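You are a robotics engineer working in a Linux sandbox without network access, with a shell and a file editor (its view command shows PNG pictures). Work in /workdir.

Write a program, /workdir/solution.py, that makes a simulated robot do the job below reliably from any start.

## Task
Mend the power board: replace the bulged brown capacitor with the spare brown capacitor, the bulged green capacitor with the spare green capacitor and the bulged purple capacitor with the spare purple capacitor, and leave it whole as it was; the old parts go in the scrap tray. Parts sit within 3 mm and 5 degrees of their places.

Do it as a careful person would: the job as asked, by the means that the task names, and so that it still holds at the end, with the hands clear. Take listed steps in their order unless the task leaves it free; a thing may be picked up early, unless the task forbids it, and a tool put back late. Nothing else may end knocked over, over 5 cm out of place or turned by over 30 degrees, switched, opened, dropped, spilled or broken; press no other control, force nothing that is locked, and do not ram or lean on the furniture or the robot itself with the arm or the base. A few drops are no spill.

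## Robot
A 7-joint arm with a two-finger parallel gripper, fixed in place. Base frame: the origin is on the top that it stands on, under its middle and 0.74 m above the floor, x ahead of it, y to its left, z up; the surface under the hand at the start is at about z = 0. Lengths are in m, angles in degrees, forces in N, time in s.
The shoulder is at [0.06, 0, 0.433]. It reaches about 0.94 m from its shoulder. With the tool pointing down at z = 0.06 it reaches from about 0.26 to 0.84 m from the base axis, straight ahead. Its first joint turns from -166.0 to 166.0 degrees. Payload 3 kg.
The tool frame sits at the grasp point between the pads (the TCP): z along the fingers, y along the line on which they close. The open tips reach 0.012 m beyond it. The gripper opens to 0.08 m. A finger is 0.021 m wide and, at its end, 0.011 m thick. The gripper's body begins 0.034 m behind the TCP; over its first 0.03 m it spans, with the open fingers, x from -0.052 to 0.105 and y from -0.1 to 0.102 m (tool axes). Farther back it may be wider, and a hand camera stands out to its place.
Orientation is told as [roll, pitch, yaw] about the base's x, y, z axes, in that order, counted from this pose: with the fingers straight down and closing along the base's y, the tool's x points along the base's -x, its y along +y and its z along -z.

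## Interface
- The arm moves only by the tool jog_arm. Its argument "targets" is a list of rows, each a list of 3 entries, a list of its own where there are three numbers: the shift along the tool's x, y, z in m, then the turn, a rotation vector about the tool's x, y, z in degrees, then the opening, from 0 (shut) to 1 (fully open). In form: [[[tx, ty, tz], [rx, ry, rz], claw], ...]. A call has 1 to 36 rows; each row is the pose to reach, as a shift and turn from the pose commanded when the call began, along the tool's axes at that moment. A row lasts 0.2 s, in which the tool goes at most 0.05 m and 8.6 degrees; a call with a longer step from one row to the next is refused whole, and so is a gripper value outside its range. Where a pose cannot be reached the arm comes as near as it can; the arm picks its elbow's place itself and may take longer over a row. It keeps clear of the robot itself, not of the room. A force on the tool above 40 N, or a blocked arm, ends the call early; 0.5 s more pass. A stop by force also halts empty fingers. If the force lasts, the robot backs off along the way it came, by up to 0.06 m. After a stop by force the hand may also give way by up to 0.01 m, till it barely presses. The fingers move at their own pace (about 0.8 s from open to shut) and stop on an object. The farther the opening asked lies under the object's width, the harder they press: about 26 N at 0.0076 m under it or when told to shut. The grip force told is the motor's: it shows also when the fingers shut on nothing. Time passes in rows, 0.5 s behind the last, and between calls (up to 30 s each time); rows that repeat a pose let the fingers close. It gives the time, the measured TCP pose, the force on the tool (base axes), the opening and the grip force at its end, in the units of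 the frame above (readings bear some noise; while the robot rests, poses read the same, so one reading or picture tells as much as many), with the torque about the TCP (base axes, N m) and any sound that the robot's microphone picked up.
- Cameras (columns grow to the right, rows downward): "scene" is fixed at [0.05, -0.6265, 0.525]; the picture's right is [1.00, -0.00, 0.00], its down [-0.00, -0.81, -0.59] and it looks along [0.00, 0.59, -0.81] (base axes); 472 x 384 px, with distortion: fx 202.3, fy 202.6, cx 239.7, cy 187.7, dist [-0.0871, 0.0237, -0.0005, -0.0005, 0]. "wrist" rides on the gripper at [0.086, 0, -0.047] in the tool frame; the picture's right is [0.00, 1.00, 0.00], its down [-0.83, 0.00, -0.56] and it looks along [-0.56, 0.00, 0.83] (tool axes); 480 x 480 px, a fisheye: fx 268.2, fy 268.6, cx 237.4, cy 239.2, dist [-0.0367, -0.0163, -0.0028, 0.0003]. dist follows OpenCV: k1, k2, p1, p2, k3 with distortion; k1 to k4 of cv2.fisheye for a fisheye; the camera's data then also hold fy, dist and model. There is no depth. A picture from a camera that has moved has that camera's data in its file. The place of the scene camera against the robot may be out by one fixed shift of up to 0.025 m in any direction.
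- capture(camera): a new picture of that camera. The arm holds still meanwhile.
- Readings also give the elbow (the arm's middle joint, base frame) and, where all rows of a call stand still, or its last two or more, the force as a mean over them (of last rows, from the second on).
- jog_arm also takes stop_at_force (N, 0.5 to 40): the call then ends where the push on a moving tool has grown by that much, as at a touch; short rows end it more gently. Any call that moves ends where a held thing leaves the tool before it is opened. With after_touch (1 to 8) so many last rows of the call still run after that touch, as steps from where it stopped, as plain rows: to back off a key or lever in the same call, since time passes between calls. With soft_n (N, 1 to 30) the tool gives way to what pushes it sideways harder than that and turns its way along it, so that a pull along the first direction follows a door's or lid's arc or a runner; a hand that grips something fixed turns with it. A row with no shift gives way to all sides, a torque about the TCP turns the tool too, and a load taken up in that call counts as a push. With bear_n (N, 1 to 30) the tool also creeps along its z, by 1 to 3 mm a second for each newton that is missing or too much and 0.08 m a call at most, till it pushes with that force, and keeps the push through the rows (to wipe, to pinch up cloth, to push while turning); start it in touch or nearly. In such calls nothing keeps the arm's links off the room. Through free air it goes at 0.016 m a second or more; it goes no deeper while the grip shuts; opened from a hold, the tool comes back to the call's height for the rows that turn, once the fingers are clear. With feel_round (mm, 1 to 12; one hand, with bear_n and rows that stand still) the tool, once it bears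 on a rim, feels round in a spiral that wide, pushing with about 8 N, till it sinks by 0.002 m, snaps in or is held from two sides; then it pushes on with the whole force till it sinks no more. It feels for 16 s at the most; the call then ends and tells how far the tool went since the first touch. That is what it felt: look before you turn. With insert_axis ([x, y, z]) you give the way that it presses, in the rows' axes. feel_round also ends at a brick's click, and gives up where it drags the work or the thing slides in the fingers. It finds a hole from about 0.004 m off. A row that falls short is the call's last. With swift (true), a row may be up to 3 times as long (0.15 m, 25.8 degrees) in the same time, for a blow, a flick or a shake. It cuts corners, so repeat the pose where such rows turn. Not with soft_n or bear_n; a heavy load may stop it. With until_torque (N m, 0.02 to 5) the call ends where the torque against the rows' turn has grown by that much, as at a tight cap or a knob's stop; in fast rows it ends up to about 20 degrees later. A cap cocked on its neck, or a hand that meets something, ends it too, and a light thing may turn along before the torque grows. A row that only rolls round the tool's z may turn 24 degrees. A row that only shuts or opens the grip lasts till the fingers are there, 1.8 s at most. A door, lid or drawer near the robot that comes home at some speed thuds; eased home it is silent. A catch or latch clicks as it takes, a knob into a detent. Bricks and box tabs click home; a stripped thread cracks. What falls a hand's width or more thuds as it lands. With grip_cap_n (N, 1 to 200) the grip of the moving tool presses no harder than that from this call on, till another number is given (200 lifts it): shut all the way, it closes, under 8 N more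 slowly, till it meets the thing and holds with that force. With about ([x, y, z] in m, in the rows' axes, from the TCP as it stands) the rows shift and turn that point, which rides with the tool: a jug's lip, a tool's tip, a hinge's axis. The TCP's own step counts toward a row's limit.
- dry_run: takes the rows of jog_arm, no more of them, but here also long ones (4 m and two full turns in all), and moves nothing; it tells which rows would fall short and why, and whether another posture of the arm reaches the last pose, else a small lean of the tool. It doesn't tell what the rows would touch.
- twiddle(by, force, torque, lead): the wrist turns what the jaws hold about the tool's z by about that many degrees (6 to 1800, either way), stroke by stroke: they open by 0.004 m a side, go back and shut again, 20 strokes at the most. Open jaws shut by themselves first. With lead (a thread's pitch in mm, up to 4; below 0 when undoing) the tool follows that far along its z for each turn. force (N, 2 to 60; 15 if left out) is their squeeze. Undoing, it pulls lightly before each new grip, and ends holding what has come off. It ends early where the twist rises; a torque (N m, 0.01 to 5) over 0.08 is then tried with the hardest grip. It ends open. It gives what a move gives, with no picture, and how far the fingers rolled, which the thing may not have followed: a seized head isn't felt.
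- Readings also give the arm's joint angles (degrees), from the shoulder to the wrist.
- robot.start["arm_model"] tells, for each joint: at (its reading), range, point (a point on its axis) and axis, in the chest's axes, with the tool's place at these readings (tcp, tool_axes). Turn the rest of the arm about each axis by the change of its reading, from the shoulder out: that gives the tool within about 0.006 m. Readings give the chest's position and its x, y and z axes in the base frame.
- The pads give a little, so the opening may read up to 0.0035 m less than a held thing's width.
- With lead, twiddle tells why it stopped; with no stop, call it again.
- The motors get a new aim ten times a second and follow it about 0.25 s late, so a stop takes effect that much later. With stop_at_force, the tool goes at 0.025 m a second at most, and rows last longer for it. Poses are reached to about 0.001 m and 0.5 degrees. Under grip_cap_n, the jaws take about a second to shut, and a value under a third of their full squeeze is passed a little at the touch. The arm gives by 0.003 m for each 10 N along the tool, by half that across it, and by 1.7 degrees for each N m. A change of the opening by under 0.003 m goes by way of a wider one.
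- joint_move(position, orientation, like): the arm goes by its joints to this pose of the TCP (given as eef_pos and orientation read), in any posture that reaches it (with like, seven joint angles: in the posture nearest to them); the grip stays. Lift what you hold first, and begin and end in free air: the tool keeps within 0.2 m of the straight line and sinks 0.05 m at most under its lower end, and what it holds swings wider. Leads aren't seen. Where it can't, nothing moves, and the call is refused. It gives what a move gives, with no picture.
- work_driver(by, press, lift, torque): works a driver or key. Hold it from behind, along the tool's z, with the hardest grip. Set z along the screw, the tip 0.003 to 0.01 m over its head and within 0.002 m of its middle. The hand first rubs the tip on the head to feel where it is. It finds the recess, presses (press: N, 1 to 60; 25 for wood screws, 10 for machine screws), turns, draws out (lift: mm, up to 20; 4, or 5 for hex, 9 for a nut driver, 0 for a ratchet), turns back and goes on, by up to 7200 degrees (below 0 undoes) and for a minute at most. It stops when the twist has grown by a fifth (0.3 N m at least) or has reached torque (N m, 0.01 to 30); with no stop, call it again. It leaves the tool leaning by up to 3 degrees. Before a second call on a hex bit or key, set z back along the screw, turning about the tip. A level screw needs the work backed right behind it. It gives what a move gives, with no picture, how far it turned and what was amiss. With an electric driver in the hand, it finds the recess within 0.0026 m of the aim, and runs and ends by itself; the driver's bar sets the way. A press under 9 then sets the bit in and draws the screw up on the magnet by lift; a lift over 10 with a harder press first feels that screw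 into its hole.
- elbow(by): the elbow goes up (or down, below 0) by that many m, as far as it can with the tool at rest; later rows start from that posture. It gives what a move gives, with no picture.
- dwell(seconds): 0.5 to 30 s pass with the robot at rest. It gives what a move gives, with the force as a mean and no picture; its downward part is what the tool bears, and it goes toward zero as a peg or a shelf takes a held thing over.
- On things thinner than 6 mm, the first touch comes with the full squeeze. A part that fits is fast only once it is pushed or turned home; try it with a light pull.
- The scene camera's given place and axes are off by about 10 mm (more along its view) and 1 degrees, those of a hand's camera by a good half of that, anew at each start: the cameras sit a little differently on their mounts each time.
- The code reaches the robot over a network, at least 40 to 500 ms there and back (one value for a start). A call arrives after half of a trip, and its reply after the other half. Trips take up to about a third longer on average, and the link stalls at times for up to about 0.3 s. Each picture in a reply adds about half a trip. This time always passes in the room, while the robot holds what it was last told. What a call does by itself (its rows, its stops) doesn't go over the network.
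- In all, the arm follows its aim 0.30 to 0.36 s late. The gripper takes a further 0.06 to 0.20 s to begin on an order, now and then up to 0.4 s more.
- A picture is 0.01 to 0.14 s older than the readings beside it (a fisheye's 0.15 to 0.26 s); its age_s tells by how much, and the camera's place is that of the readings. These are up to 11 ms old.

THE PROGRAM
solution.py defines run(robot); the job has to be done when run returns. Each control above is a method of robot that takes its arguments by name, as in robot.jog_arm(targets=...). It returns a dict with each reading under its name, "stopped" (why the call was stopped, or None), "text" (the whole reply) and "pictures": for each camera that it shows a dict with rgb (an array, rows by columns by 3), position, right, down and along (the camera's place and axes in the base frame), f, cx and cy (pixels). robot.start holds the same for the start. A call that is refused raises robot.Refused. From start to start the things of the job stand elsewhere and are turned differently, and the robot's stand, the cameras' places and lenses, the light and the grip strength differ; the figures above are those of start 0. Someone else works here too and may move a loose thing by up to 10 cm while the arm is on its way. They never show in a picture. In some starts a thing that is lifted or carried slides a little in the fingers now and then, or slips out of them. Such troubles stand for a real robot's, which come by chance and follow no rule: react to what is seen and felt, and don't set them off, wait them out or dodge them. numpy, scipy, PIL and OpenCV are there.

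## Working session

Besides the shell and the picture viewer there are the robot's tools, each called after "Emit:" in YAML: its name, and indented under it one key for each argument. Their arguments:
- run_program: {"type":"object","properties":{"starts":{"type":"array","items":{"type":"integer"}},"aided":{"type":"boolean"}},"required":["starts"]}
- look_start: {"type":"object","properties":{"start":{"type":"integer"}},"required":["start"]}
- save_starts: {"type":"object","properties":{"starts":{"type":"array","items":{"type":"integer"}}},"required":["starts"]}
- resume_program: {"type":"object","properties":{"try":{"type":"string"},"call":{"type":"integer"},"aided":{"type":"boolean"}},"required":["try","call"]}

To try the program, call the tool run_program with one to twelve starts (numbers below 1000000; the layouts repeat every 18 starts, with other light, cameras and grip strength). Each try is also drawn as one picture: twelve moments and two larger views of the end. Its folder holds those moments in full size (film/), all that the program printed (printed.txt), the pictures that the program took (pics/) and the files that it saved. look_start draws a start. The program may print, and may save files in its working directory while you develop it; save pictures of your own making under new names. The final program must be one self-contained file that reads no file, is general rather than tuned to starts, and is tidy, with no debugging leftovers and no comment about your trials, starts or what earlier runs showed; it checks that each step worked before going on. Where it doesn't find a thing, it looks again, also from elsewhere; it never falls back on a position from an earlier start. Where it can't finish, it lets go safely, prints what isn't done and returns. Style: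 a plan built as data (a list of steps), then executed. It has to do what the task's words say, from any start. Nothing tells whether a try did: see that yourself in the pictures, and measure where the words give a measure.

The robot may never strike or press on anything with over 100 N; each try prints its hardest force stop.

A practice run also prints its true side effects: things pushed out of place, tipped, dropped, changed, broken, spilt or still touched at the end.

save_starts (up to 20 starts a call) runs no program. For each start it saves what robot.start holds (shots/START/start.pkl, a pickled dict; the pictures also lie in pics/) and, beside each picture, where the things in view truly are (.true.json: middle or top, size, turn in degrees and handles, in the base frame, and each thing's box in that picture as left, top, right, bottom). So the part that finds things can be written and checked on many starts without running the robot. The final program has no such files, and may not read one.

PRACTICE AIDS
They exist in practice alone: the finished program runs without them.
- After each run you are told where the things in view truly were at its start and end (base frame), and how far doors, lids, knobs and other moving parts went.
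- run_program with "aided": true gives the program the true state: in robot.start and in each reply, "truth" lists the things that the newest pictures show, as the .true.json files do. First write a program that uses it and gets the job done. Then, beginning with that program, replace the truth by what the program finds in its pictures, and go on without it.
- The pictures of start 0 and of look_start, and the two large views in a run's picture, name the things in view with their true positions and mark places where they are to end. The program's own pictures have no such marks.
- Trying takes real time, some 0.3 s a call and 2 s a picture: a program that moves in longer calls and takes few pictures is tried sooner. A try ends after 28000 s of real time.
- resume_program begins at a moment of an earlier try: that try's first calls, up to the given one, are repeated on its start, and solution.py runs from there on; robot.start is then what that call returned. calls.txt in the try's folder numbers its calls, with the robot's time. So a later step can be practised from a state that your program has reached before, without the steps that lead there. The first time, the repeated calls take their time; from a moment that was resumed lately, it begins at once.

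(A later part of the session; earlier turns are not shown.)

View /workdir/v/scene0.png

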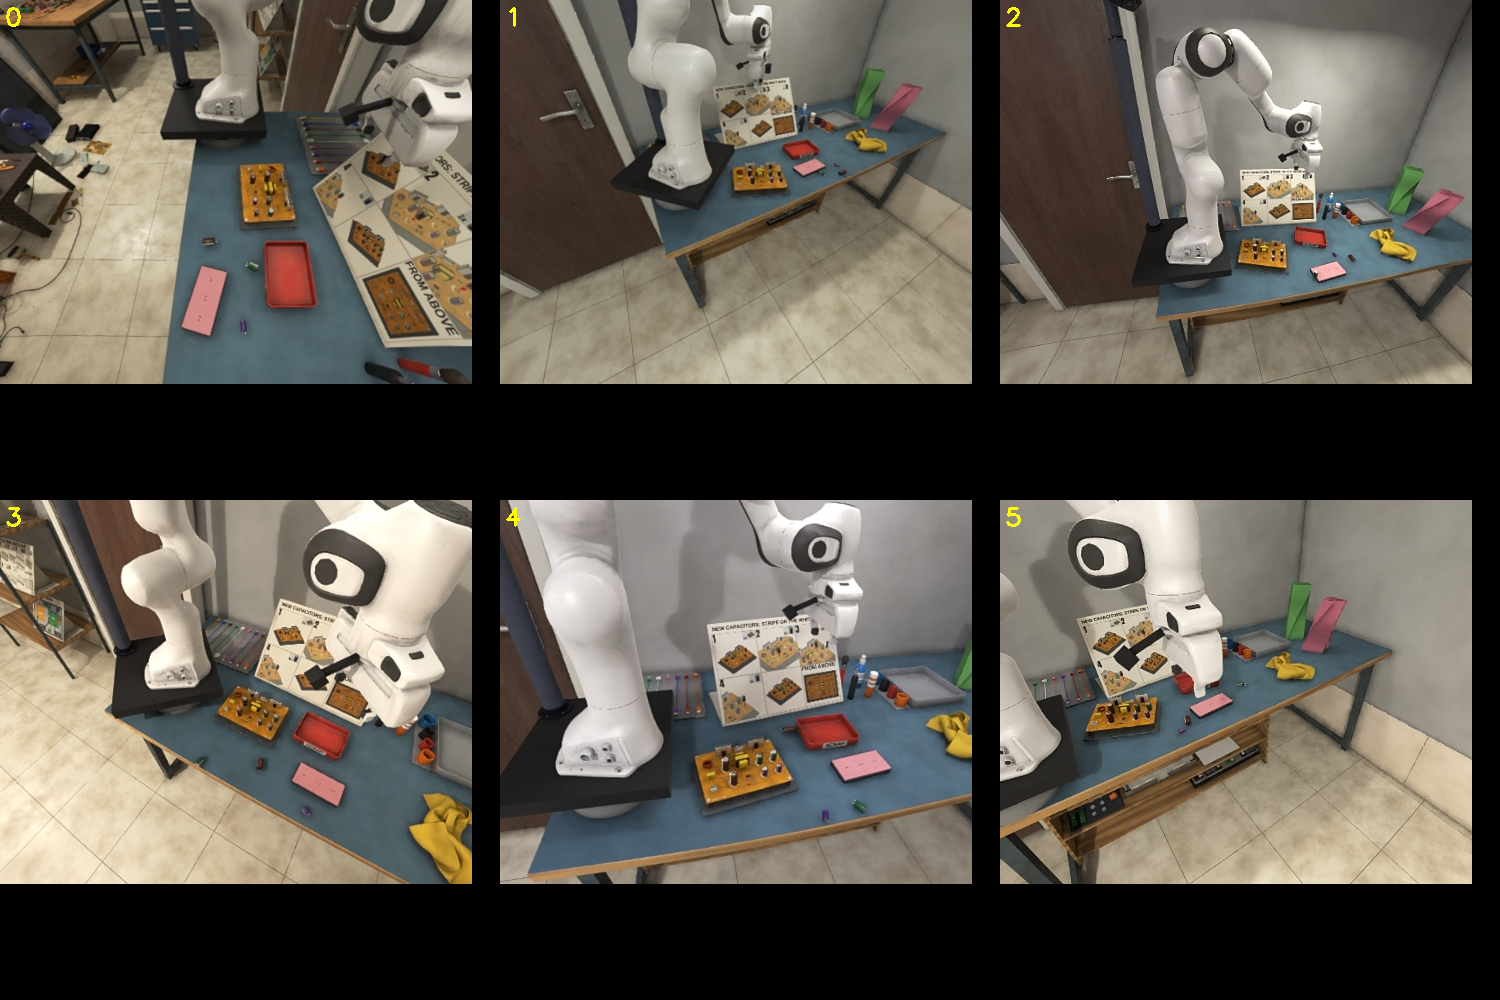

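View /workdir/v/wrist0.png

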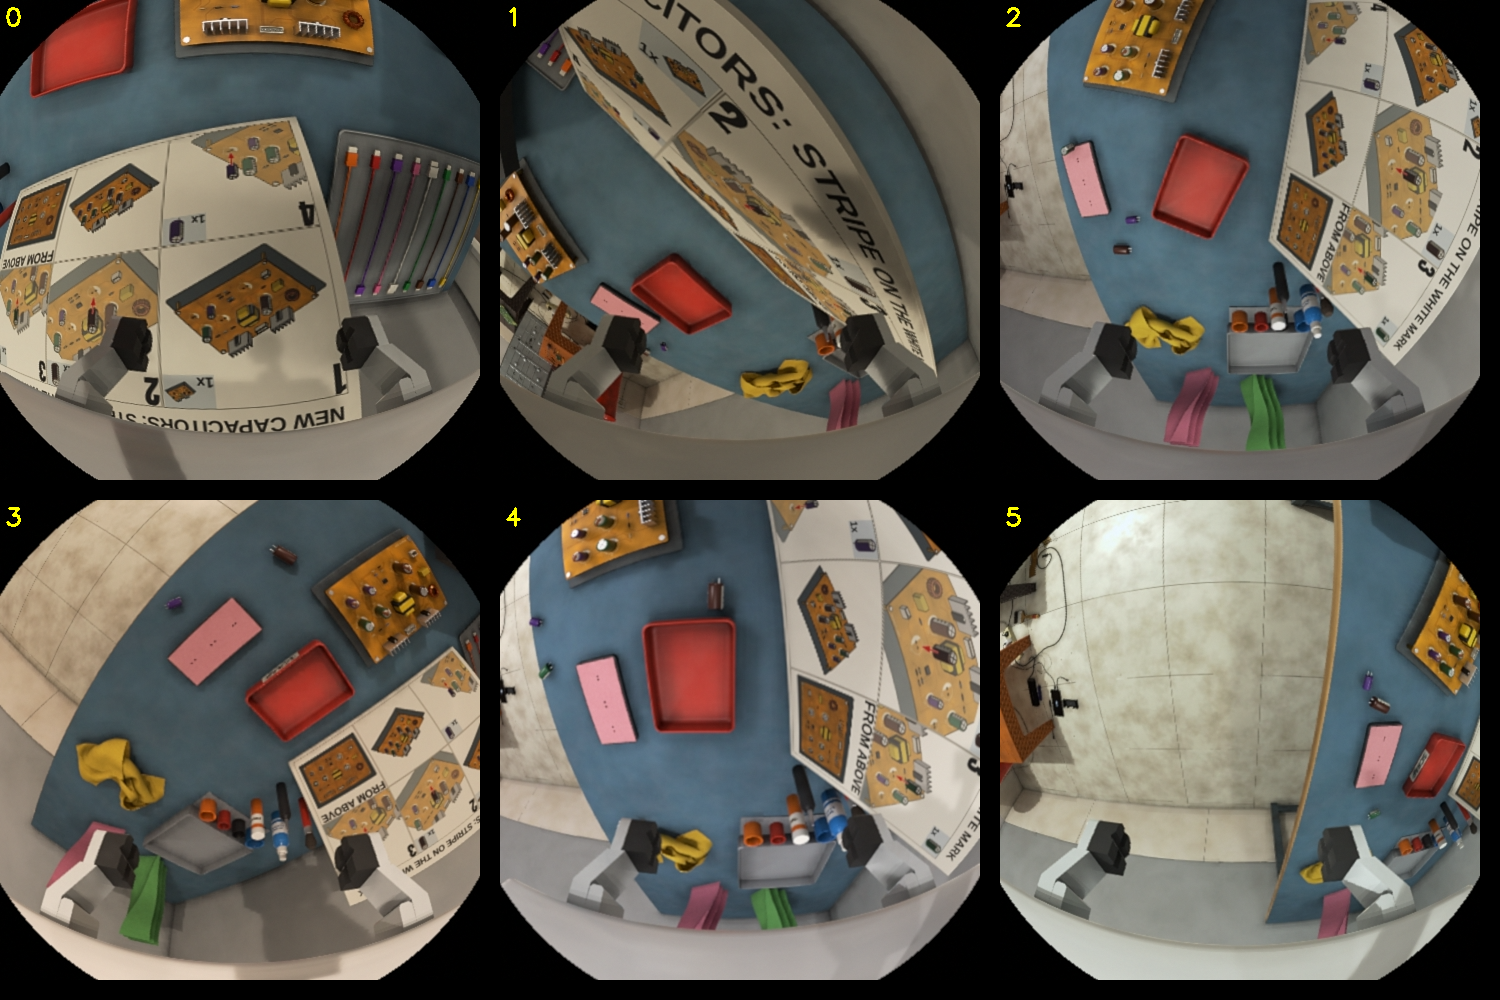

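View /workdir/v/scene1.png

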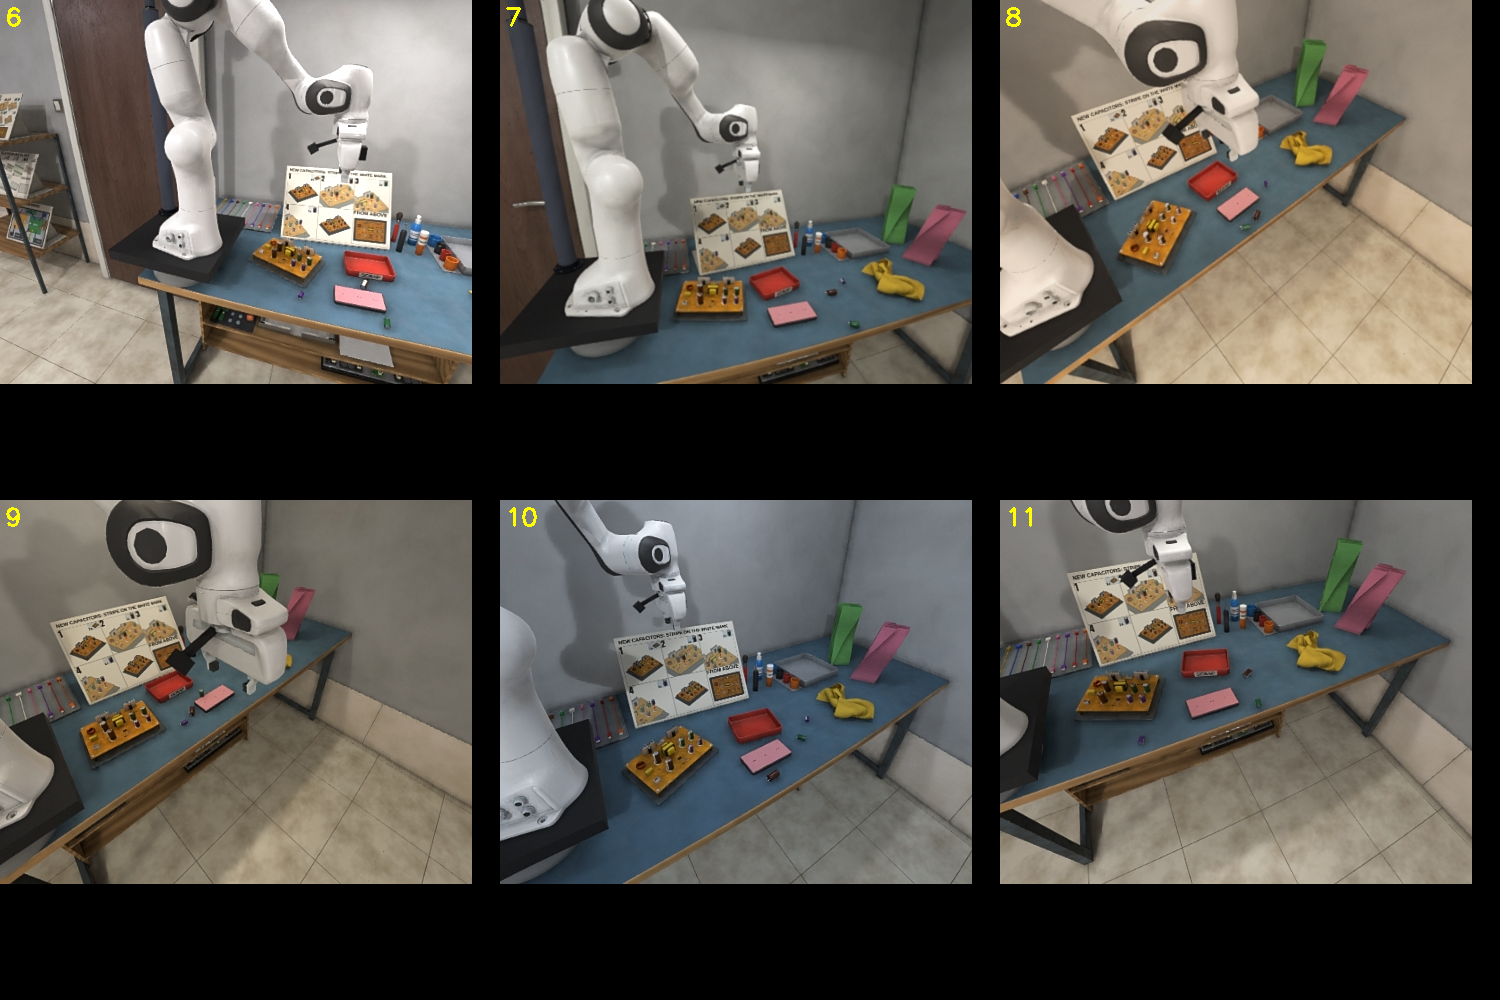

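View /workdir/v/wrist1.png

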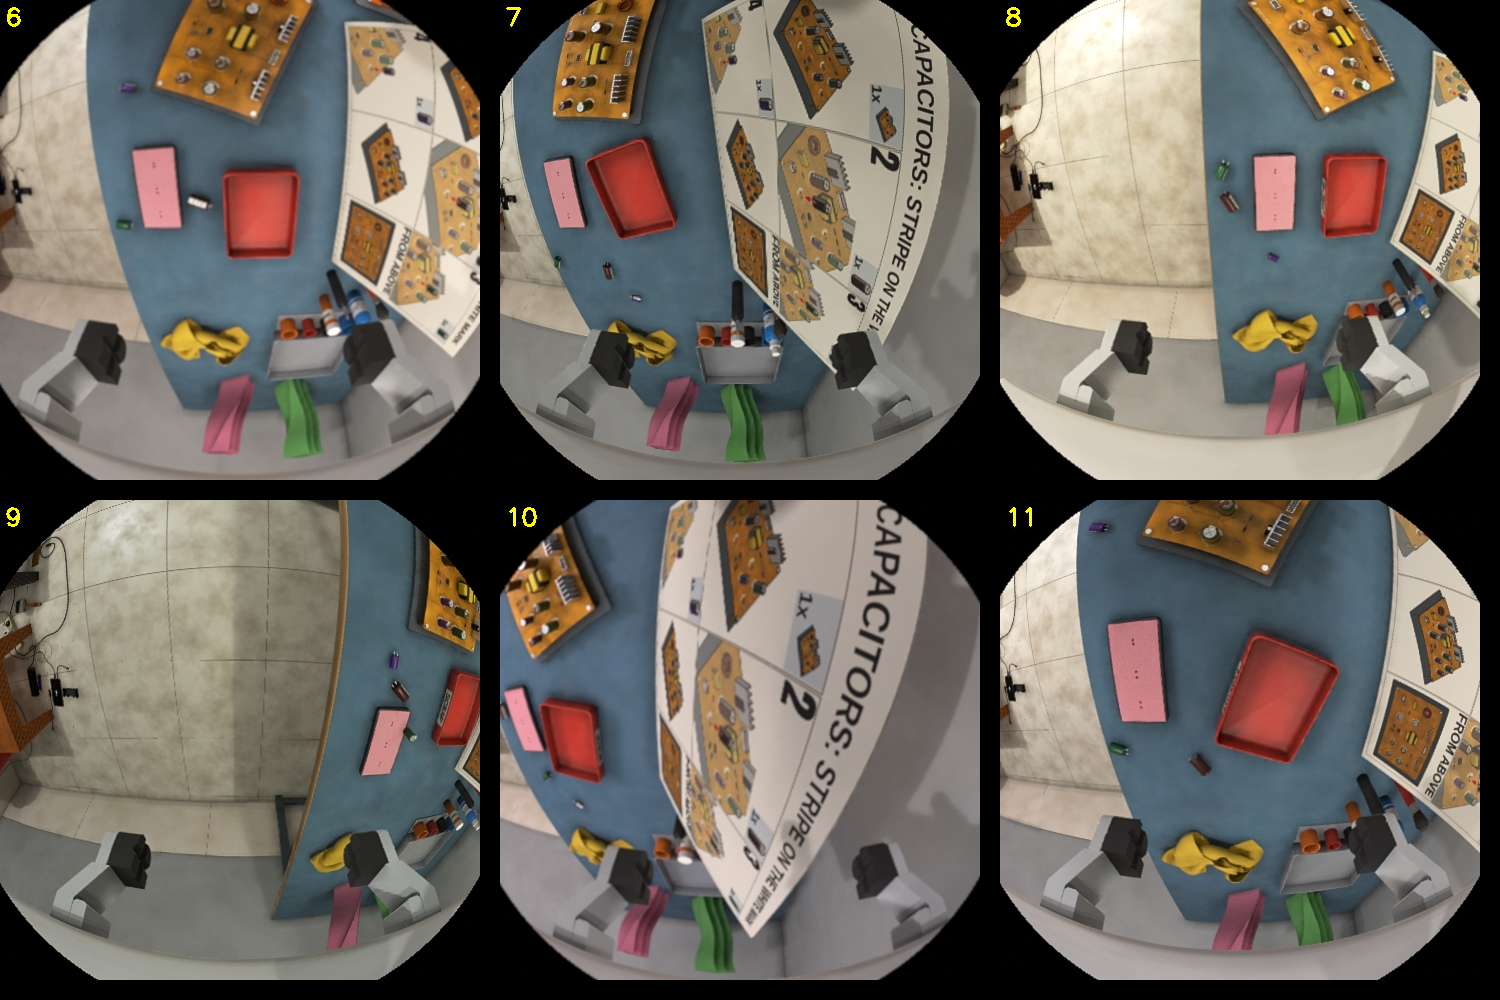

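```bash
mkdir -p /workdir/dev; cd /workdir/dev; cat > xlib.py <<'E'
import numpy as np, pickle, time
from scipy.spatial.transform import Rotation as Rot
R0=np.diag([-1.,1,-1])
def rpy2R(o): return Rot.from_euler('xyz',o,degrees=True).as_matrix()@R0
def R2rpy(R): return Rot.from_matrix(R@R0).as_euler('xyz',degrees=True)
def Rz(a): return Rot.from_euler('z',a,degrees=True).as_matrix()
def Ry(a): return Rot.from_euler('y',a,degrees=True).as_matrix()
def Rx(a): return Rot.from_euler('x',a,degrees=True).as_matrix()
def toolR(yaw,tilt=0): # tilt>0: camera side up
    return Rz(yaw)@Ry(tilt)@R0
CAM=np.array([0.086,0,-0.047])
class A:
    def __init__(s,robot):
        s.r=robot; s.claw=1.0; s.shots=[]; s.up(robot.start); s.claw=min(1,s.last['opening']/0.08)
    def up(s,o):
        s.last=o; s.p=np.array(o['eef_pos']); s.R=rpy2R(o['orientation']); return o
    def go(s,p,R=None,claw=None,step=0.04,astep=7,hold=0,**kw):
        R=s.R if R is None else R
        if claw is not None: s.claw=claw
        for it in range(5):
            d=s.R.T@(np.array(p)-s.p); rv=Rot.from_matrix(s.R.T@R).as_rotvec(degrees=True)
            n=max(1,int(np.ceil(max(np.linalg.norm(d)/step,np.linalg.norm(rv)/astep))))
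            m=min(n,36-hold)
            rows=[[list(d*k/n),list(rv*k/n),s.claw] for k in range(1,m+1)]
            rows+= [rows[-1]]*hold
            o=s.up(s.r.jog_arm(targets=rows,**kw))
            if o['stopped']: print('stopped',o['stopped'])
            if m==n or o['stopped']: break
        return o
    def grip(s,claw,n=1,**kw):
        s.claw=claw
        return s.up(s.r.jog_arm(targets=[[[0,0,0],[0,0,0],claw]]*n,**kw))
    def shot(s,name,cam='wrist'):
        o=s.r.capture(camera=cam)
        s.shots.append(dict(name=name,cam=cam,pic=o['pictures'][cam],p=s.p.copy(),R=s.R.copy(),o={k:v for k,v in o.items() if k!='pictures'}))
        return o
    def save(s):
        pickle.dump(s.shots,open('shots.pkl','wb'))
    def look(s,target,dist,yaw,tilt,name=None):
        R=toolR(yaw,tilt); ax=R@np.array([-0.5625,0,0.8268])
        p=np.array(target)-ax*dist-R@CAM
        s.go(p,R,hold=2)
        if name: s.shot(name)
def truth(o):
    t=o['truth']
    if isinstance(t,dict): t=t.get('things',t)
    return {x['name']:x for x in t}
E
cat > e1.py <<'E'
def run(robot):
    a=A(robot); print(robot.start['truth'] if 0 else type(robot.start['truth']))
    T=truth(robot.start)
    o=a.go(a.p+[0,0,0.08]); print(o['text']); print(o.keys())
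    b=np.array(T['dead power board']['centre']); by=T['dead power board']['yaw']
    a.look([b[0],b[1],0.024],0.30,by,34,'board30'); print(a.last['text']); a.shot('s','scene')
    print(a.shots[0]['o'])
    a.look([b[0],b[1],0.024],0.18,by,34,'board18')
    for c in ['brown','green','purple']:
        q=np.array(T[f'bulged {c} capacitor']['centre'])
        a.look([q[0],q[1],0.024],0.12,by,34,'top'+c)
        a.go([q[0],q[1],0.09],toolR(by,0),hold=2); a.shot('near'+c)
    a.go(a.p+[0,0,0.1])
    q=np.array(T['spares tray']['centre'])
    a.look(q,0.12,0,34,'foam')
    for c in ['green','purple','brown']:
        q=np.array(T[f'spare {c} capacitor']['centre'])
        a.go(a.p+[0,0,0.06])
        a.look(q,0.10,0,34,'sp'+c)
        a.go([q[0],q[1],0.05],toolR(0,0),hold=2); a.shot('spn'+c)
    a.go([0.45,-0.1,0.25]); 
    q=np.array(T['repair leaflet']['centre'])
    for dx in [-0.11,0.11]:
        a.look(q+[dx,0,0],0.22,90,-20,'leaf'); print(a.last['text'])
    a.go([0.35,-0.1,0.3],toolR(0,0))
    a.go([0.27,-0.27,0.33],toolR(0,0),hold=2); a.shot('hand','scene')
    a.go([0.27,-0.27,0.33],toolR(90,0),hold=2); a.shot('hand','scene')
    a.save()
E
cat xlib.py e1.py > ../solution.py
```

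```text
(no output)
```

Emit:
run_program:
  starts: [4]
  aided: true

```text
start 4: the program ran to its end; ended at 72 s after 46 calls; force stops 1, the hardest at 47 N; side effects: rc scrap was pushed out of place; picture: runs/003_start4/film.png
truly, at the start (base frame, m): dead power board middle [0.304, -0.046, 0.031], turned 8.0 degrees; spare brown capacitor middle [0.464, 0.087, 0.009], turned -92.0 degrees; spare green capacitor middle [0.538, -0.181, 0.008], turned -151.0 degrees; spare purple capacitor middle [0.458, -0.186, 0.006], turned 157.0 degrees; bulged brown capacitor middle [0.279, -0.085, 0.045], turned 8.0 degrees; bulged green capacitor middle [0.349, -0.038, 0.041], turned 8.0 degrees; bulged purple capacitor middle [0.388, -0.071, 0.039], turned 8.0 degrees; scrap top [0.569, 0.054, 0.004], turned -1.0 degrees; repair leaflet middle [0.478, 0.262, 0.133], turned 8.0 degrees; scrap tray middle [0.569, 0.054, 0.014], turned -1.0 degrees; dust blower middle [0.735, 0.213, 0.059], turned 180.0 degrees; dusting brush middle [0.73, 0.283, 0.065], turned 180.0 degrees; spares tray middle [0.603, -0.078, 0.007], turned 4.0 degrees; swab tube middle [0.805, 0.213, 0.047], turned 0.0 degrees; screen spray middle [0.8, 0.283, 0.062], turned 0.0 degrees; orange plug middle [0.216, 0.228, 0.009], turned 0.0 degrees
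truly, at the end (base frame, m): dead power board middle [0.304, -0.046, 0.031], turned 8.0 degrees; spare brown capacitor middle [0.431, 0.088, 0.009], turned -94.0 degrees; spare green capacitor middle [0.538, -0.181, 0.008], turned -151.0 degrees; spare purple capacitor middle [0.458, -0.186, 0.006], turned 157.0 degrees; bulged brown capacitor middle [0.279, -0.085, 0.045], turned 8.0 degrees; bulged green capacitor middle [0.349, -0.038, 0.041], turned 8.0 degrees; bulged purple capacitor middle [0.387, -0.071, 0.039], turned 8.0 degrees; scrap top [0.531, 0.098, 0.004], turned -9.0 degrees
citor', 'centre': [0.349, -0.038, 0.041], 'size': [0.016, 0.016, 0.034], 'yaw': 8.0, 'tilt': 0, 'foot_top_z': [0.024, 0.059]}, {'name': 'bulged purple capacitor', 'centre': [0.388, -0.071, 0.039], 'size': [0.013, 0.013, 0.03], 'yaw': 8.0, 'tilt': 0, 'foot_top_z': [0.024, 0.054]}, {'name': 'scrap', 'top': [0.569, 0.054, 0.004], 'size': [0.144, 0.104], 'yaw': -1.0}, {'name': 'scrap tray', 'centre': [0.569, 0.054, 0.014], 'size': [0.15, 0.11, 0.028], 'yaw': -1.0, 'tilt': 0, 'foot_top_z': [0.0, 0.028]}, {'name': 'spares tray', 'centre': [0.603, -0.078, 0.007], 'size': [0.14, 0.07, 0.013], 'yaw': 4.0, 'tilt': 0, 'foot_top_z': [0.0, 0.013]}, {'name': 'repair leaflet', 'centre': [0.478, 0.262, 0.133], 'size': [0.42, 0.193, 0.265], 'yaw': 8.0, 'tilt': 0, 'foot_top_z': [0.0, 0.265]}, {'name': 'orange plug', 'centre': [0.216, 0.228, 0.009], 'size': [0.014, 0.009, 0.024], 'yaw': 0.0, 'tilt': 90, 'foot_top_z': [0.004, 0.013]}, {'name': 'red plug', 'centre': [0.181, 0.228, 0.009], 'size': [0.011, 0.009, 0.024], 'yaw': 0.0, 'tilt': 90, 'foot_top_z': [0.004, 0.013]}, {'name': 'purple plug', 'centre': [0.146, 0.228, 0.009], 'size': [0.014, 0.009, 0.024], 'yaw': 0.0, 'tilt': 90, 'foot_top_z': [0.004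, 0.013]}, {'name': 'pink plug', 'centre': [0.111, 0.228, 0.009], 'size': [0.011, 0.009, 0.024], 'yaw': 0.0, 'tilt': 90, 'foot_top_z': [0.004, 0.013]}]}
stopped stopped in row 4: the force on the tool passed its limit at 47 N (the readings are from after the stop); the commanded pose is now the measured one
t: 57.9
eef_pos: [0.3689, 0.1807, 0.2475]
orientation: [0.1, -20.0, 90.2]
contact_force: [0.3, -0.8, -0.4]
mean force: [0.04, 0.26, -0.02]
torque: [-0.04, 0.0, -0.02]
opening: 0.0801
grip_force: 0.0
joint angles: [-10.4, -14.7, 42.5, 163.9, 61.6, 30.8, -113.3]
elbow: [0.0508, 0.0593, 0.7531]
joints allow a turn about the tool's z of: [240.0, -100.0]
chest position: [-0.0001, -0.0001, 0.4328]
chest axes: [[1.0, 0.0, 0.0], [0.0, 1.0, 0.0], [0.0, 0.0, 1.0]]
stops so far: 1, the hardest at 47 N
t: 60.8
eef_pos: [0.5883, 0.1793, 0.2465]
orientation: [0.0, -19.7, 89.9]
contact_force: [0.1, -0.2, -0.1]
mean force: [1.03, 0.05, 0.16]
torque: [-0.03, 0.01, 0.02]
opening: 0.0801
grip_force: 0.0
joint angles: [-15.0, 19.1, 30.9, 129.1, 18.7, 30.7, -91.6]
elbow: [0.2352, -0.0049, 0.7091]
joints allow a turn about the tool's z of: [220.0, -170.0]
chest position: [-0.0001, -0.0001, 0.4328]
chest axes: [[1.0, 0.0, 0.0], [0.0, 1.0, 0.0], [0.0, 0.0, 1.0]]
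stops so far: 1, the hardest at 47 N
```

```bash
cd /workdir/runs/003_start4; ls . pics film; cut -c1-400 printed.txt | head -40; cat calls.txt | cut -c1-200 | head -50
```

```text
.:
calls.txt
film
film.png
pics
printed.txt
shots.pkl
solution.py

film:
00_0s.png
01_5s.png
02_13s.png
03_24s.png
04_30s.png
05_37s.png
06_44s.png
07_51s.png
08_58s.png
09_68s.png
10_72s.png
11_72s.png

pics:
000_scene.json
000_scene.png
000_wrist.json
000_wrist.png
003_wrist.json
003_wrist.png
004_scene.json
004_scene.png
006_wrist.json
006_wrist.png
008_wrist.json
008_wrist.png
011_wrist.json
011_wrist.png
013_wrist.json
013_wrist.png
016_wrist.json
016_wrist.png
018_wrist.json
018_wrist.png
021_wrist.json
021_wrist.png
025_wrist.json
025_wrist.png
028_wrist.json
028_wrist.png
031_wrist.json
031_wrist.png
034_wrist.json
034_wrist.png
037_wrist.json
037_wrist.png
040_wrist.json
040_wrist.png
043_wrist.json
043_wrist.png
047_wrist.json
047_wrist.png
049_wrist.json
049_wrist.png
053_scene.json
053_scene.png
055_scene.json
055_scene.png
<class 'list'>
t: 1.4
eef_pos: [0.5391, 0.1161, 0.3578]
orientation: [0.0, 0.0, 0.0]
contact_force: [-0.6, 0.9, -0.8]
torque: [-0.02, 0.0, -0.02]
opening: 0.08
grip_force: 0.1
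joint angles: [13.2, -3.9, 0.4, 134.8, 0.0, 49.1, 13.7]
elbow: [0.1153, 0.0131, 0.7544]
joints allow a turn about the tool's z of: [100.0, -220.0]
chest position: [-0.0001, -0.0001, 0.4328]
chest axes: [[1.0, 0.0, 0.0], [0.0, 1.0, 0.0], [0.0, 0.0, 1.0]]
dict_keys(['stopped', 'text', 't', 'eef_pos', 'orientation', 'contact_force', 'torque', 'opening', 'grip_force', 'joint angles', 'elbow', "joints allow a turn about the tool's z of", 'chest position', 'chest axes', 'truth', 'pictures'])
t: 4.2
eef_pos: [0.3474, -0.0393, 0.2365]
orientation: [0.3, 34.0, 8.0]
contact_force: [-1.2, -0.3, 0.8]
mean force: [-0.58, -0.69, -0.29]
torque: [0.01, 0.0, 0.0]
opening: 0.08
grip_force: 0.1
joint angles: [4.3, -2.1, -8.6, 152.9, -7.6, 62.9, -6.5]
elbow: [0.1274, -0.008, 0.7523]
joints allow a turn about the tool's z of: [120.0, -200.0]
chest position: [-0.0001, -0.0001, 0.4328]
chest axes: [[1.0, 0.0, 0.0], [0.0, 1.0, 0.0], [0.0, 0.0, 1.0]]
{'stopped': None, 'text': 'taken', 'taken': '', 'truth': [{'name': 'dead power board', 'centre': [0.304, -0.046, 0.031], 'size': [0.224, 0.164, 0.062], 'yaw': 8.0, 'tilt': 0, 'foot_top_z': [0.0, 0.062]}, {'name': 'spare brown capacitor', 'centre': [0.464, 0.087, 0.009], 'size': [0.018, 0.018, 0.038], 'yaw': -92.0, 'tilt': 90, 'foot_top_z': [-0.001, 0.019]}, {'name': 'spare green capacitor', 'centr
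stopped stopped in row 4: the force on the tool passed its limit at 47 N (the readings are from after the stop); the commanded pose is now the measured one
t: 57.9
eef_pos: [0.3689, 0.1807, 0.2475]
orientation: [0.1, -20.0, 90.2]
contact_force: [0.3, -0.8, -0.4]
mean force: [0.04, 0.26, -0.02]
torque: [-0.04, 0.0, -0.02]
opening: 0.0801
grip_force: 0.0
joint angles: [-10.4, -14.7, 42.5, 163.9, 61.6, 30.8, -113.3]
elbow: [0.0508, 0.0593, 0.7531]
joints allow a turn about the tool's z of: [240.0, -100.0]
1 1.4 s jog_arm
2 4.2 s jog_arm
3 4.4 s capture
4 4.8 s capture
5 6.8 s jog_arm
6 7.1 s capture
7 8.7 s jog_arm
8 8.9 s capture
9 12.7 s jog_arm
10 12.9 s capture
11 15.4 s jog_arm
12 15.7 s capture
13 18.2 s jog_arm
14 18.4 s capture
15 21.0 s jog_arm
16 21.2 s capture
17 23.7 s jog_arm
18 23.9 s capture
19 26.2 s jog_arm
20 30.0 s jog_arm
21 30.2 s capture
22 31.7 s jog_arm
23 33.8 s jog_arm
24 34.1 s capture
25 36.6 s jog_arm
26 36.8 s capture
27 38.3 s jog_arm
28 40.6 s jog_arm
29 41.0 s capture
30 43.5 s jog_arm
31 43.7 s capture
32 45.2 s jog_arm
33 48.1 s jog_arm
34 48.4 s capture
35 50.9 s jog_arm
36 51.1 s capture
37 53.8 s jog_arm
38 57.9 s jog_arm
39 58.2 s capture
40 60.8 s jog_arm
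41 61.1 s capture
42 65.2 s jog_arm
43 67.5 s jog_arm
44 67.8 s capture
45 71.9 s jog_arm
46 72.1 s capture
```

View /workdir/runs/003_start4/film.png

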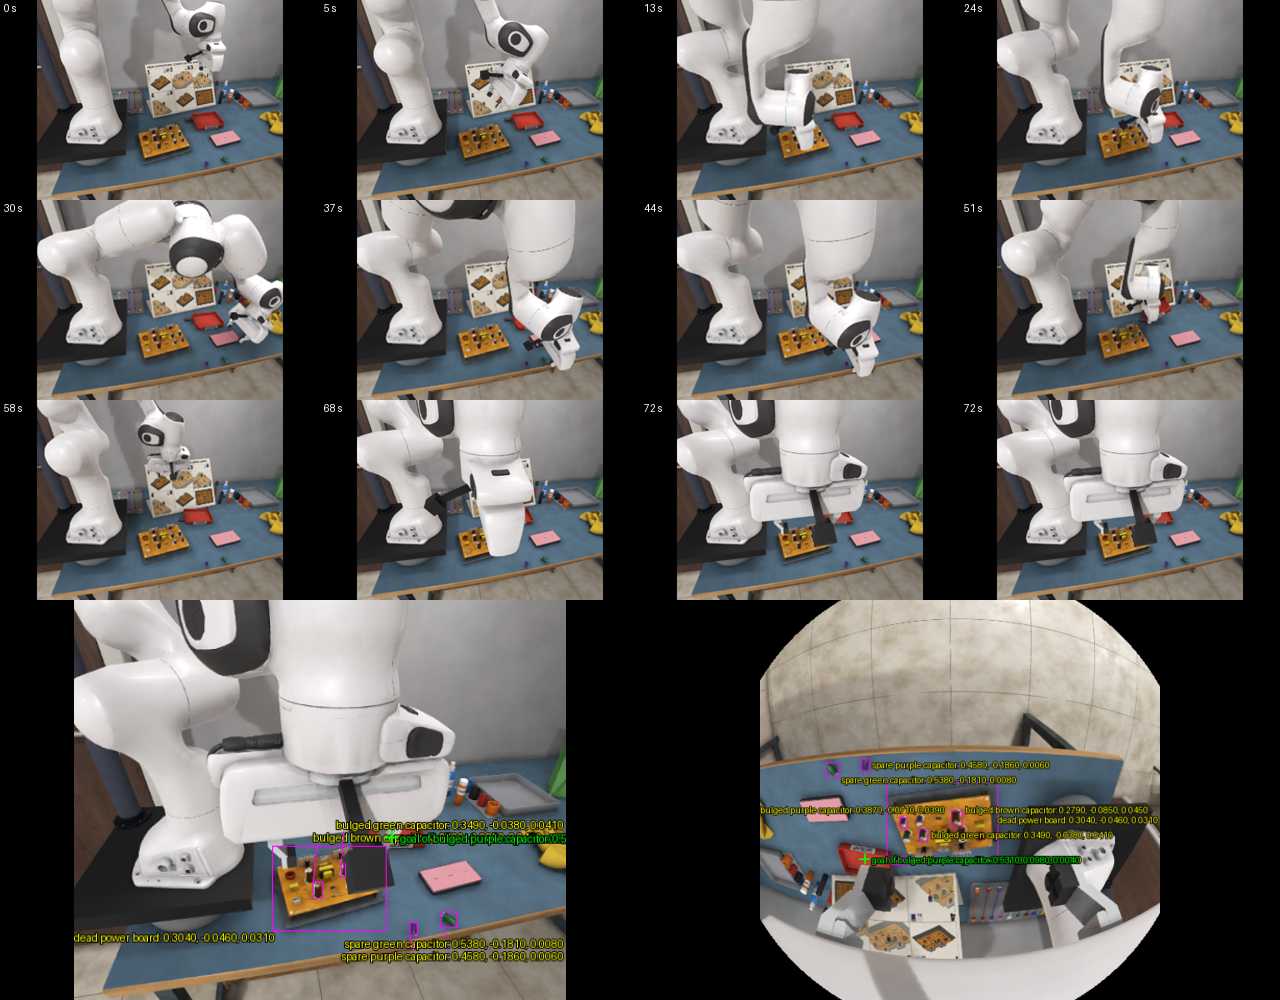

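```bash
cd /workdir/dev; cat > view.py <<'E'
import pickle,cv2,numpy as np,sys
def load(run): return pickle.load(open(f'/workdir/runs/{run}/shots.pkl','rb'))
def sheet(ims,out,cols=3,scale=1.0,labels=None):
    H=max(i.shape[0] for i in ims); W=max(i.shape[1] for i in ims); L=[]
    for k,i in enumerate(ims):
        c=np.zeros((H,W,3),np.uint8); i=i if i.ndim==3 else np.dstack([i]*3); c[:i.shape[0],:i.shape[1]]=i[:,:,::-1]
        if scale!=1: c=cv2.resize(c,None,fx=scale,fy=scale,interpolation=cv2.INTER_CUBIC if scale>1 else cv2.INTER_AREA)
        if labels: cv2.putText(c,str(labels[k]),(4,16),0,0.5,(0,255,255),1)
        L.append(c)
    while len(L)%cols: L.append(np.zeros_like(L[0]))
    cv2.imwrite(out,np.vstack([np.hstack(L[i:i+cols]) for i in range(0,len(L),cols)]))
E
python3 - <<'E'
from view import *
S=load('003_start4')
for i,s in enumerate(S): print(i,s['name'])
sheet([S[i]['pic']['rgb'] for i in [0,2,3,5]],'../v/a.png',2,1.6)
sheet([S[i]['pic']['rgb'] for i in [9,10,11,12,13,14]],'../v/b.png',3,1.1)
sheet([S[i]['pic']['rgb'] for i in [16,17]],'../v/c.png',2,1.7)
E
```

```text
0 board30
1 s
2 board18
3 topbrown
4 nearbrown
5 topgreen
6 neargreen
7 toppurple
8 nearpurple
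9 foam
10 spgreen
11 spngreen
12 sppurple
13 spnpurple
14 spbrown
15 spnbrown
16 leaf
17 leaf
18 hand
19 hand
```

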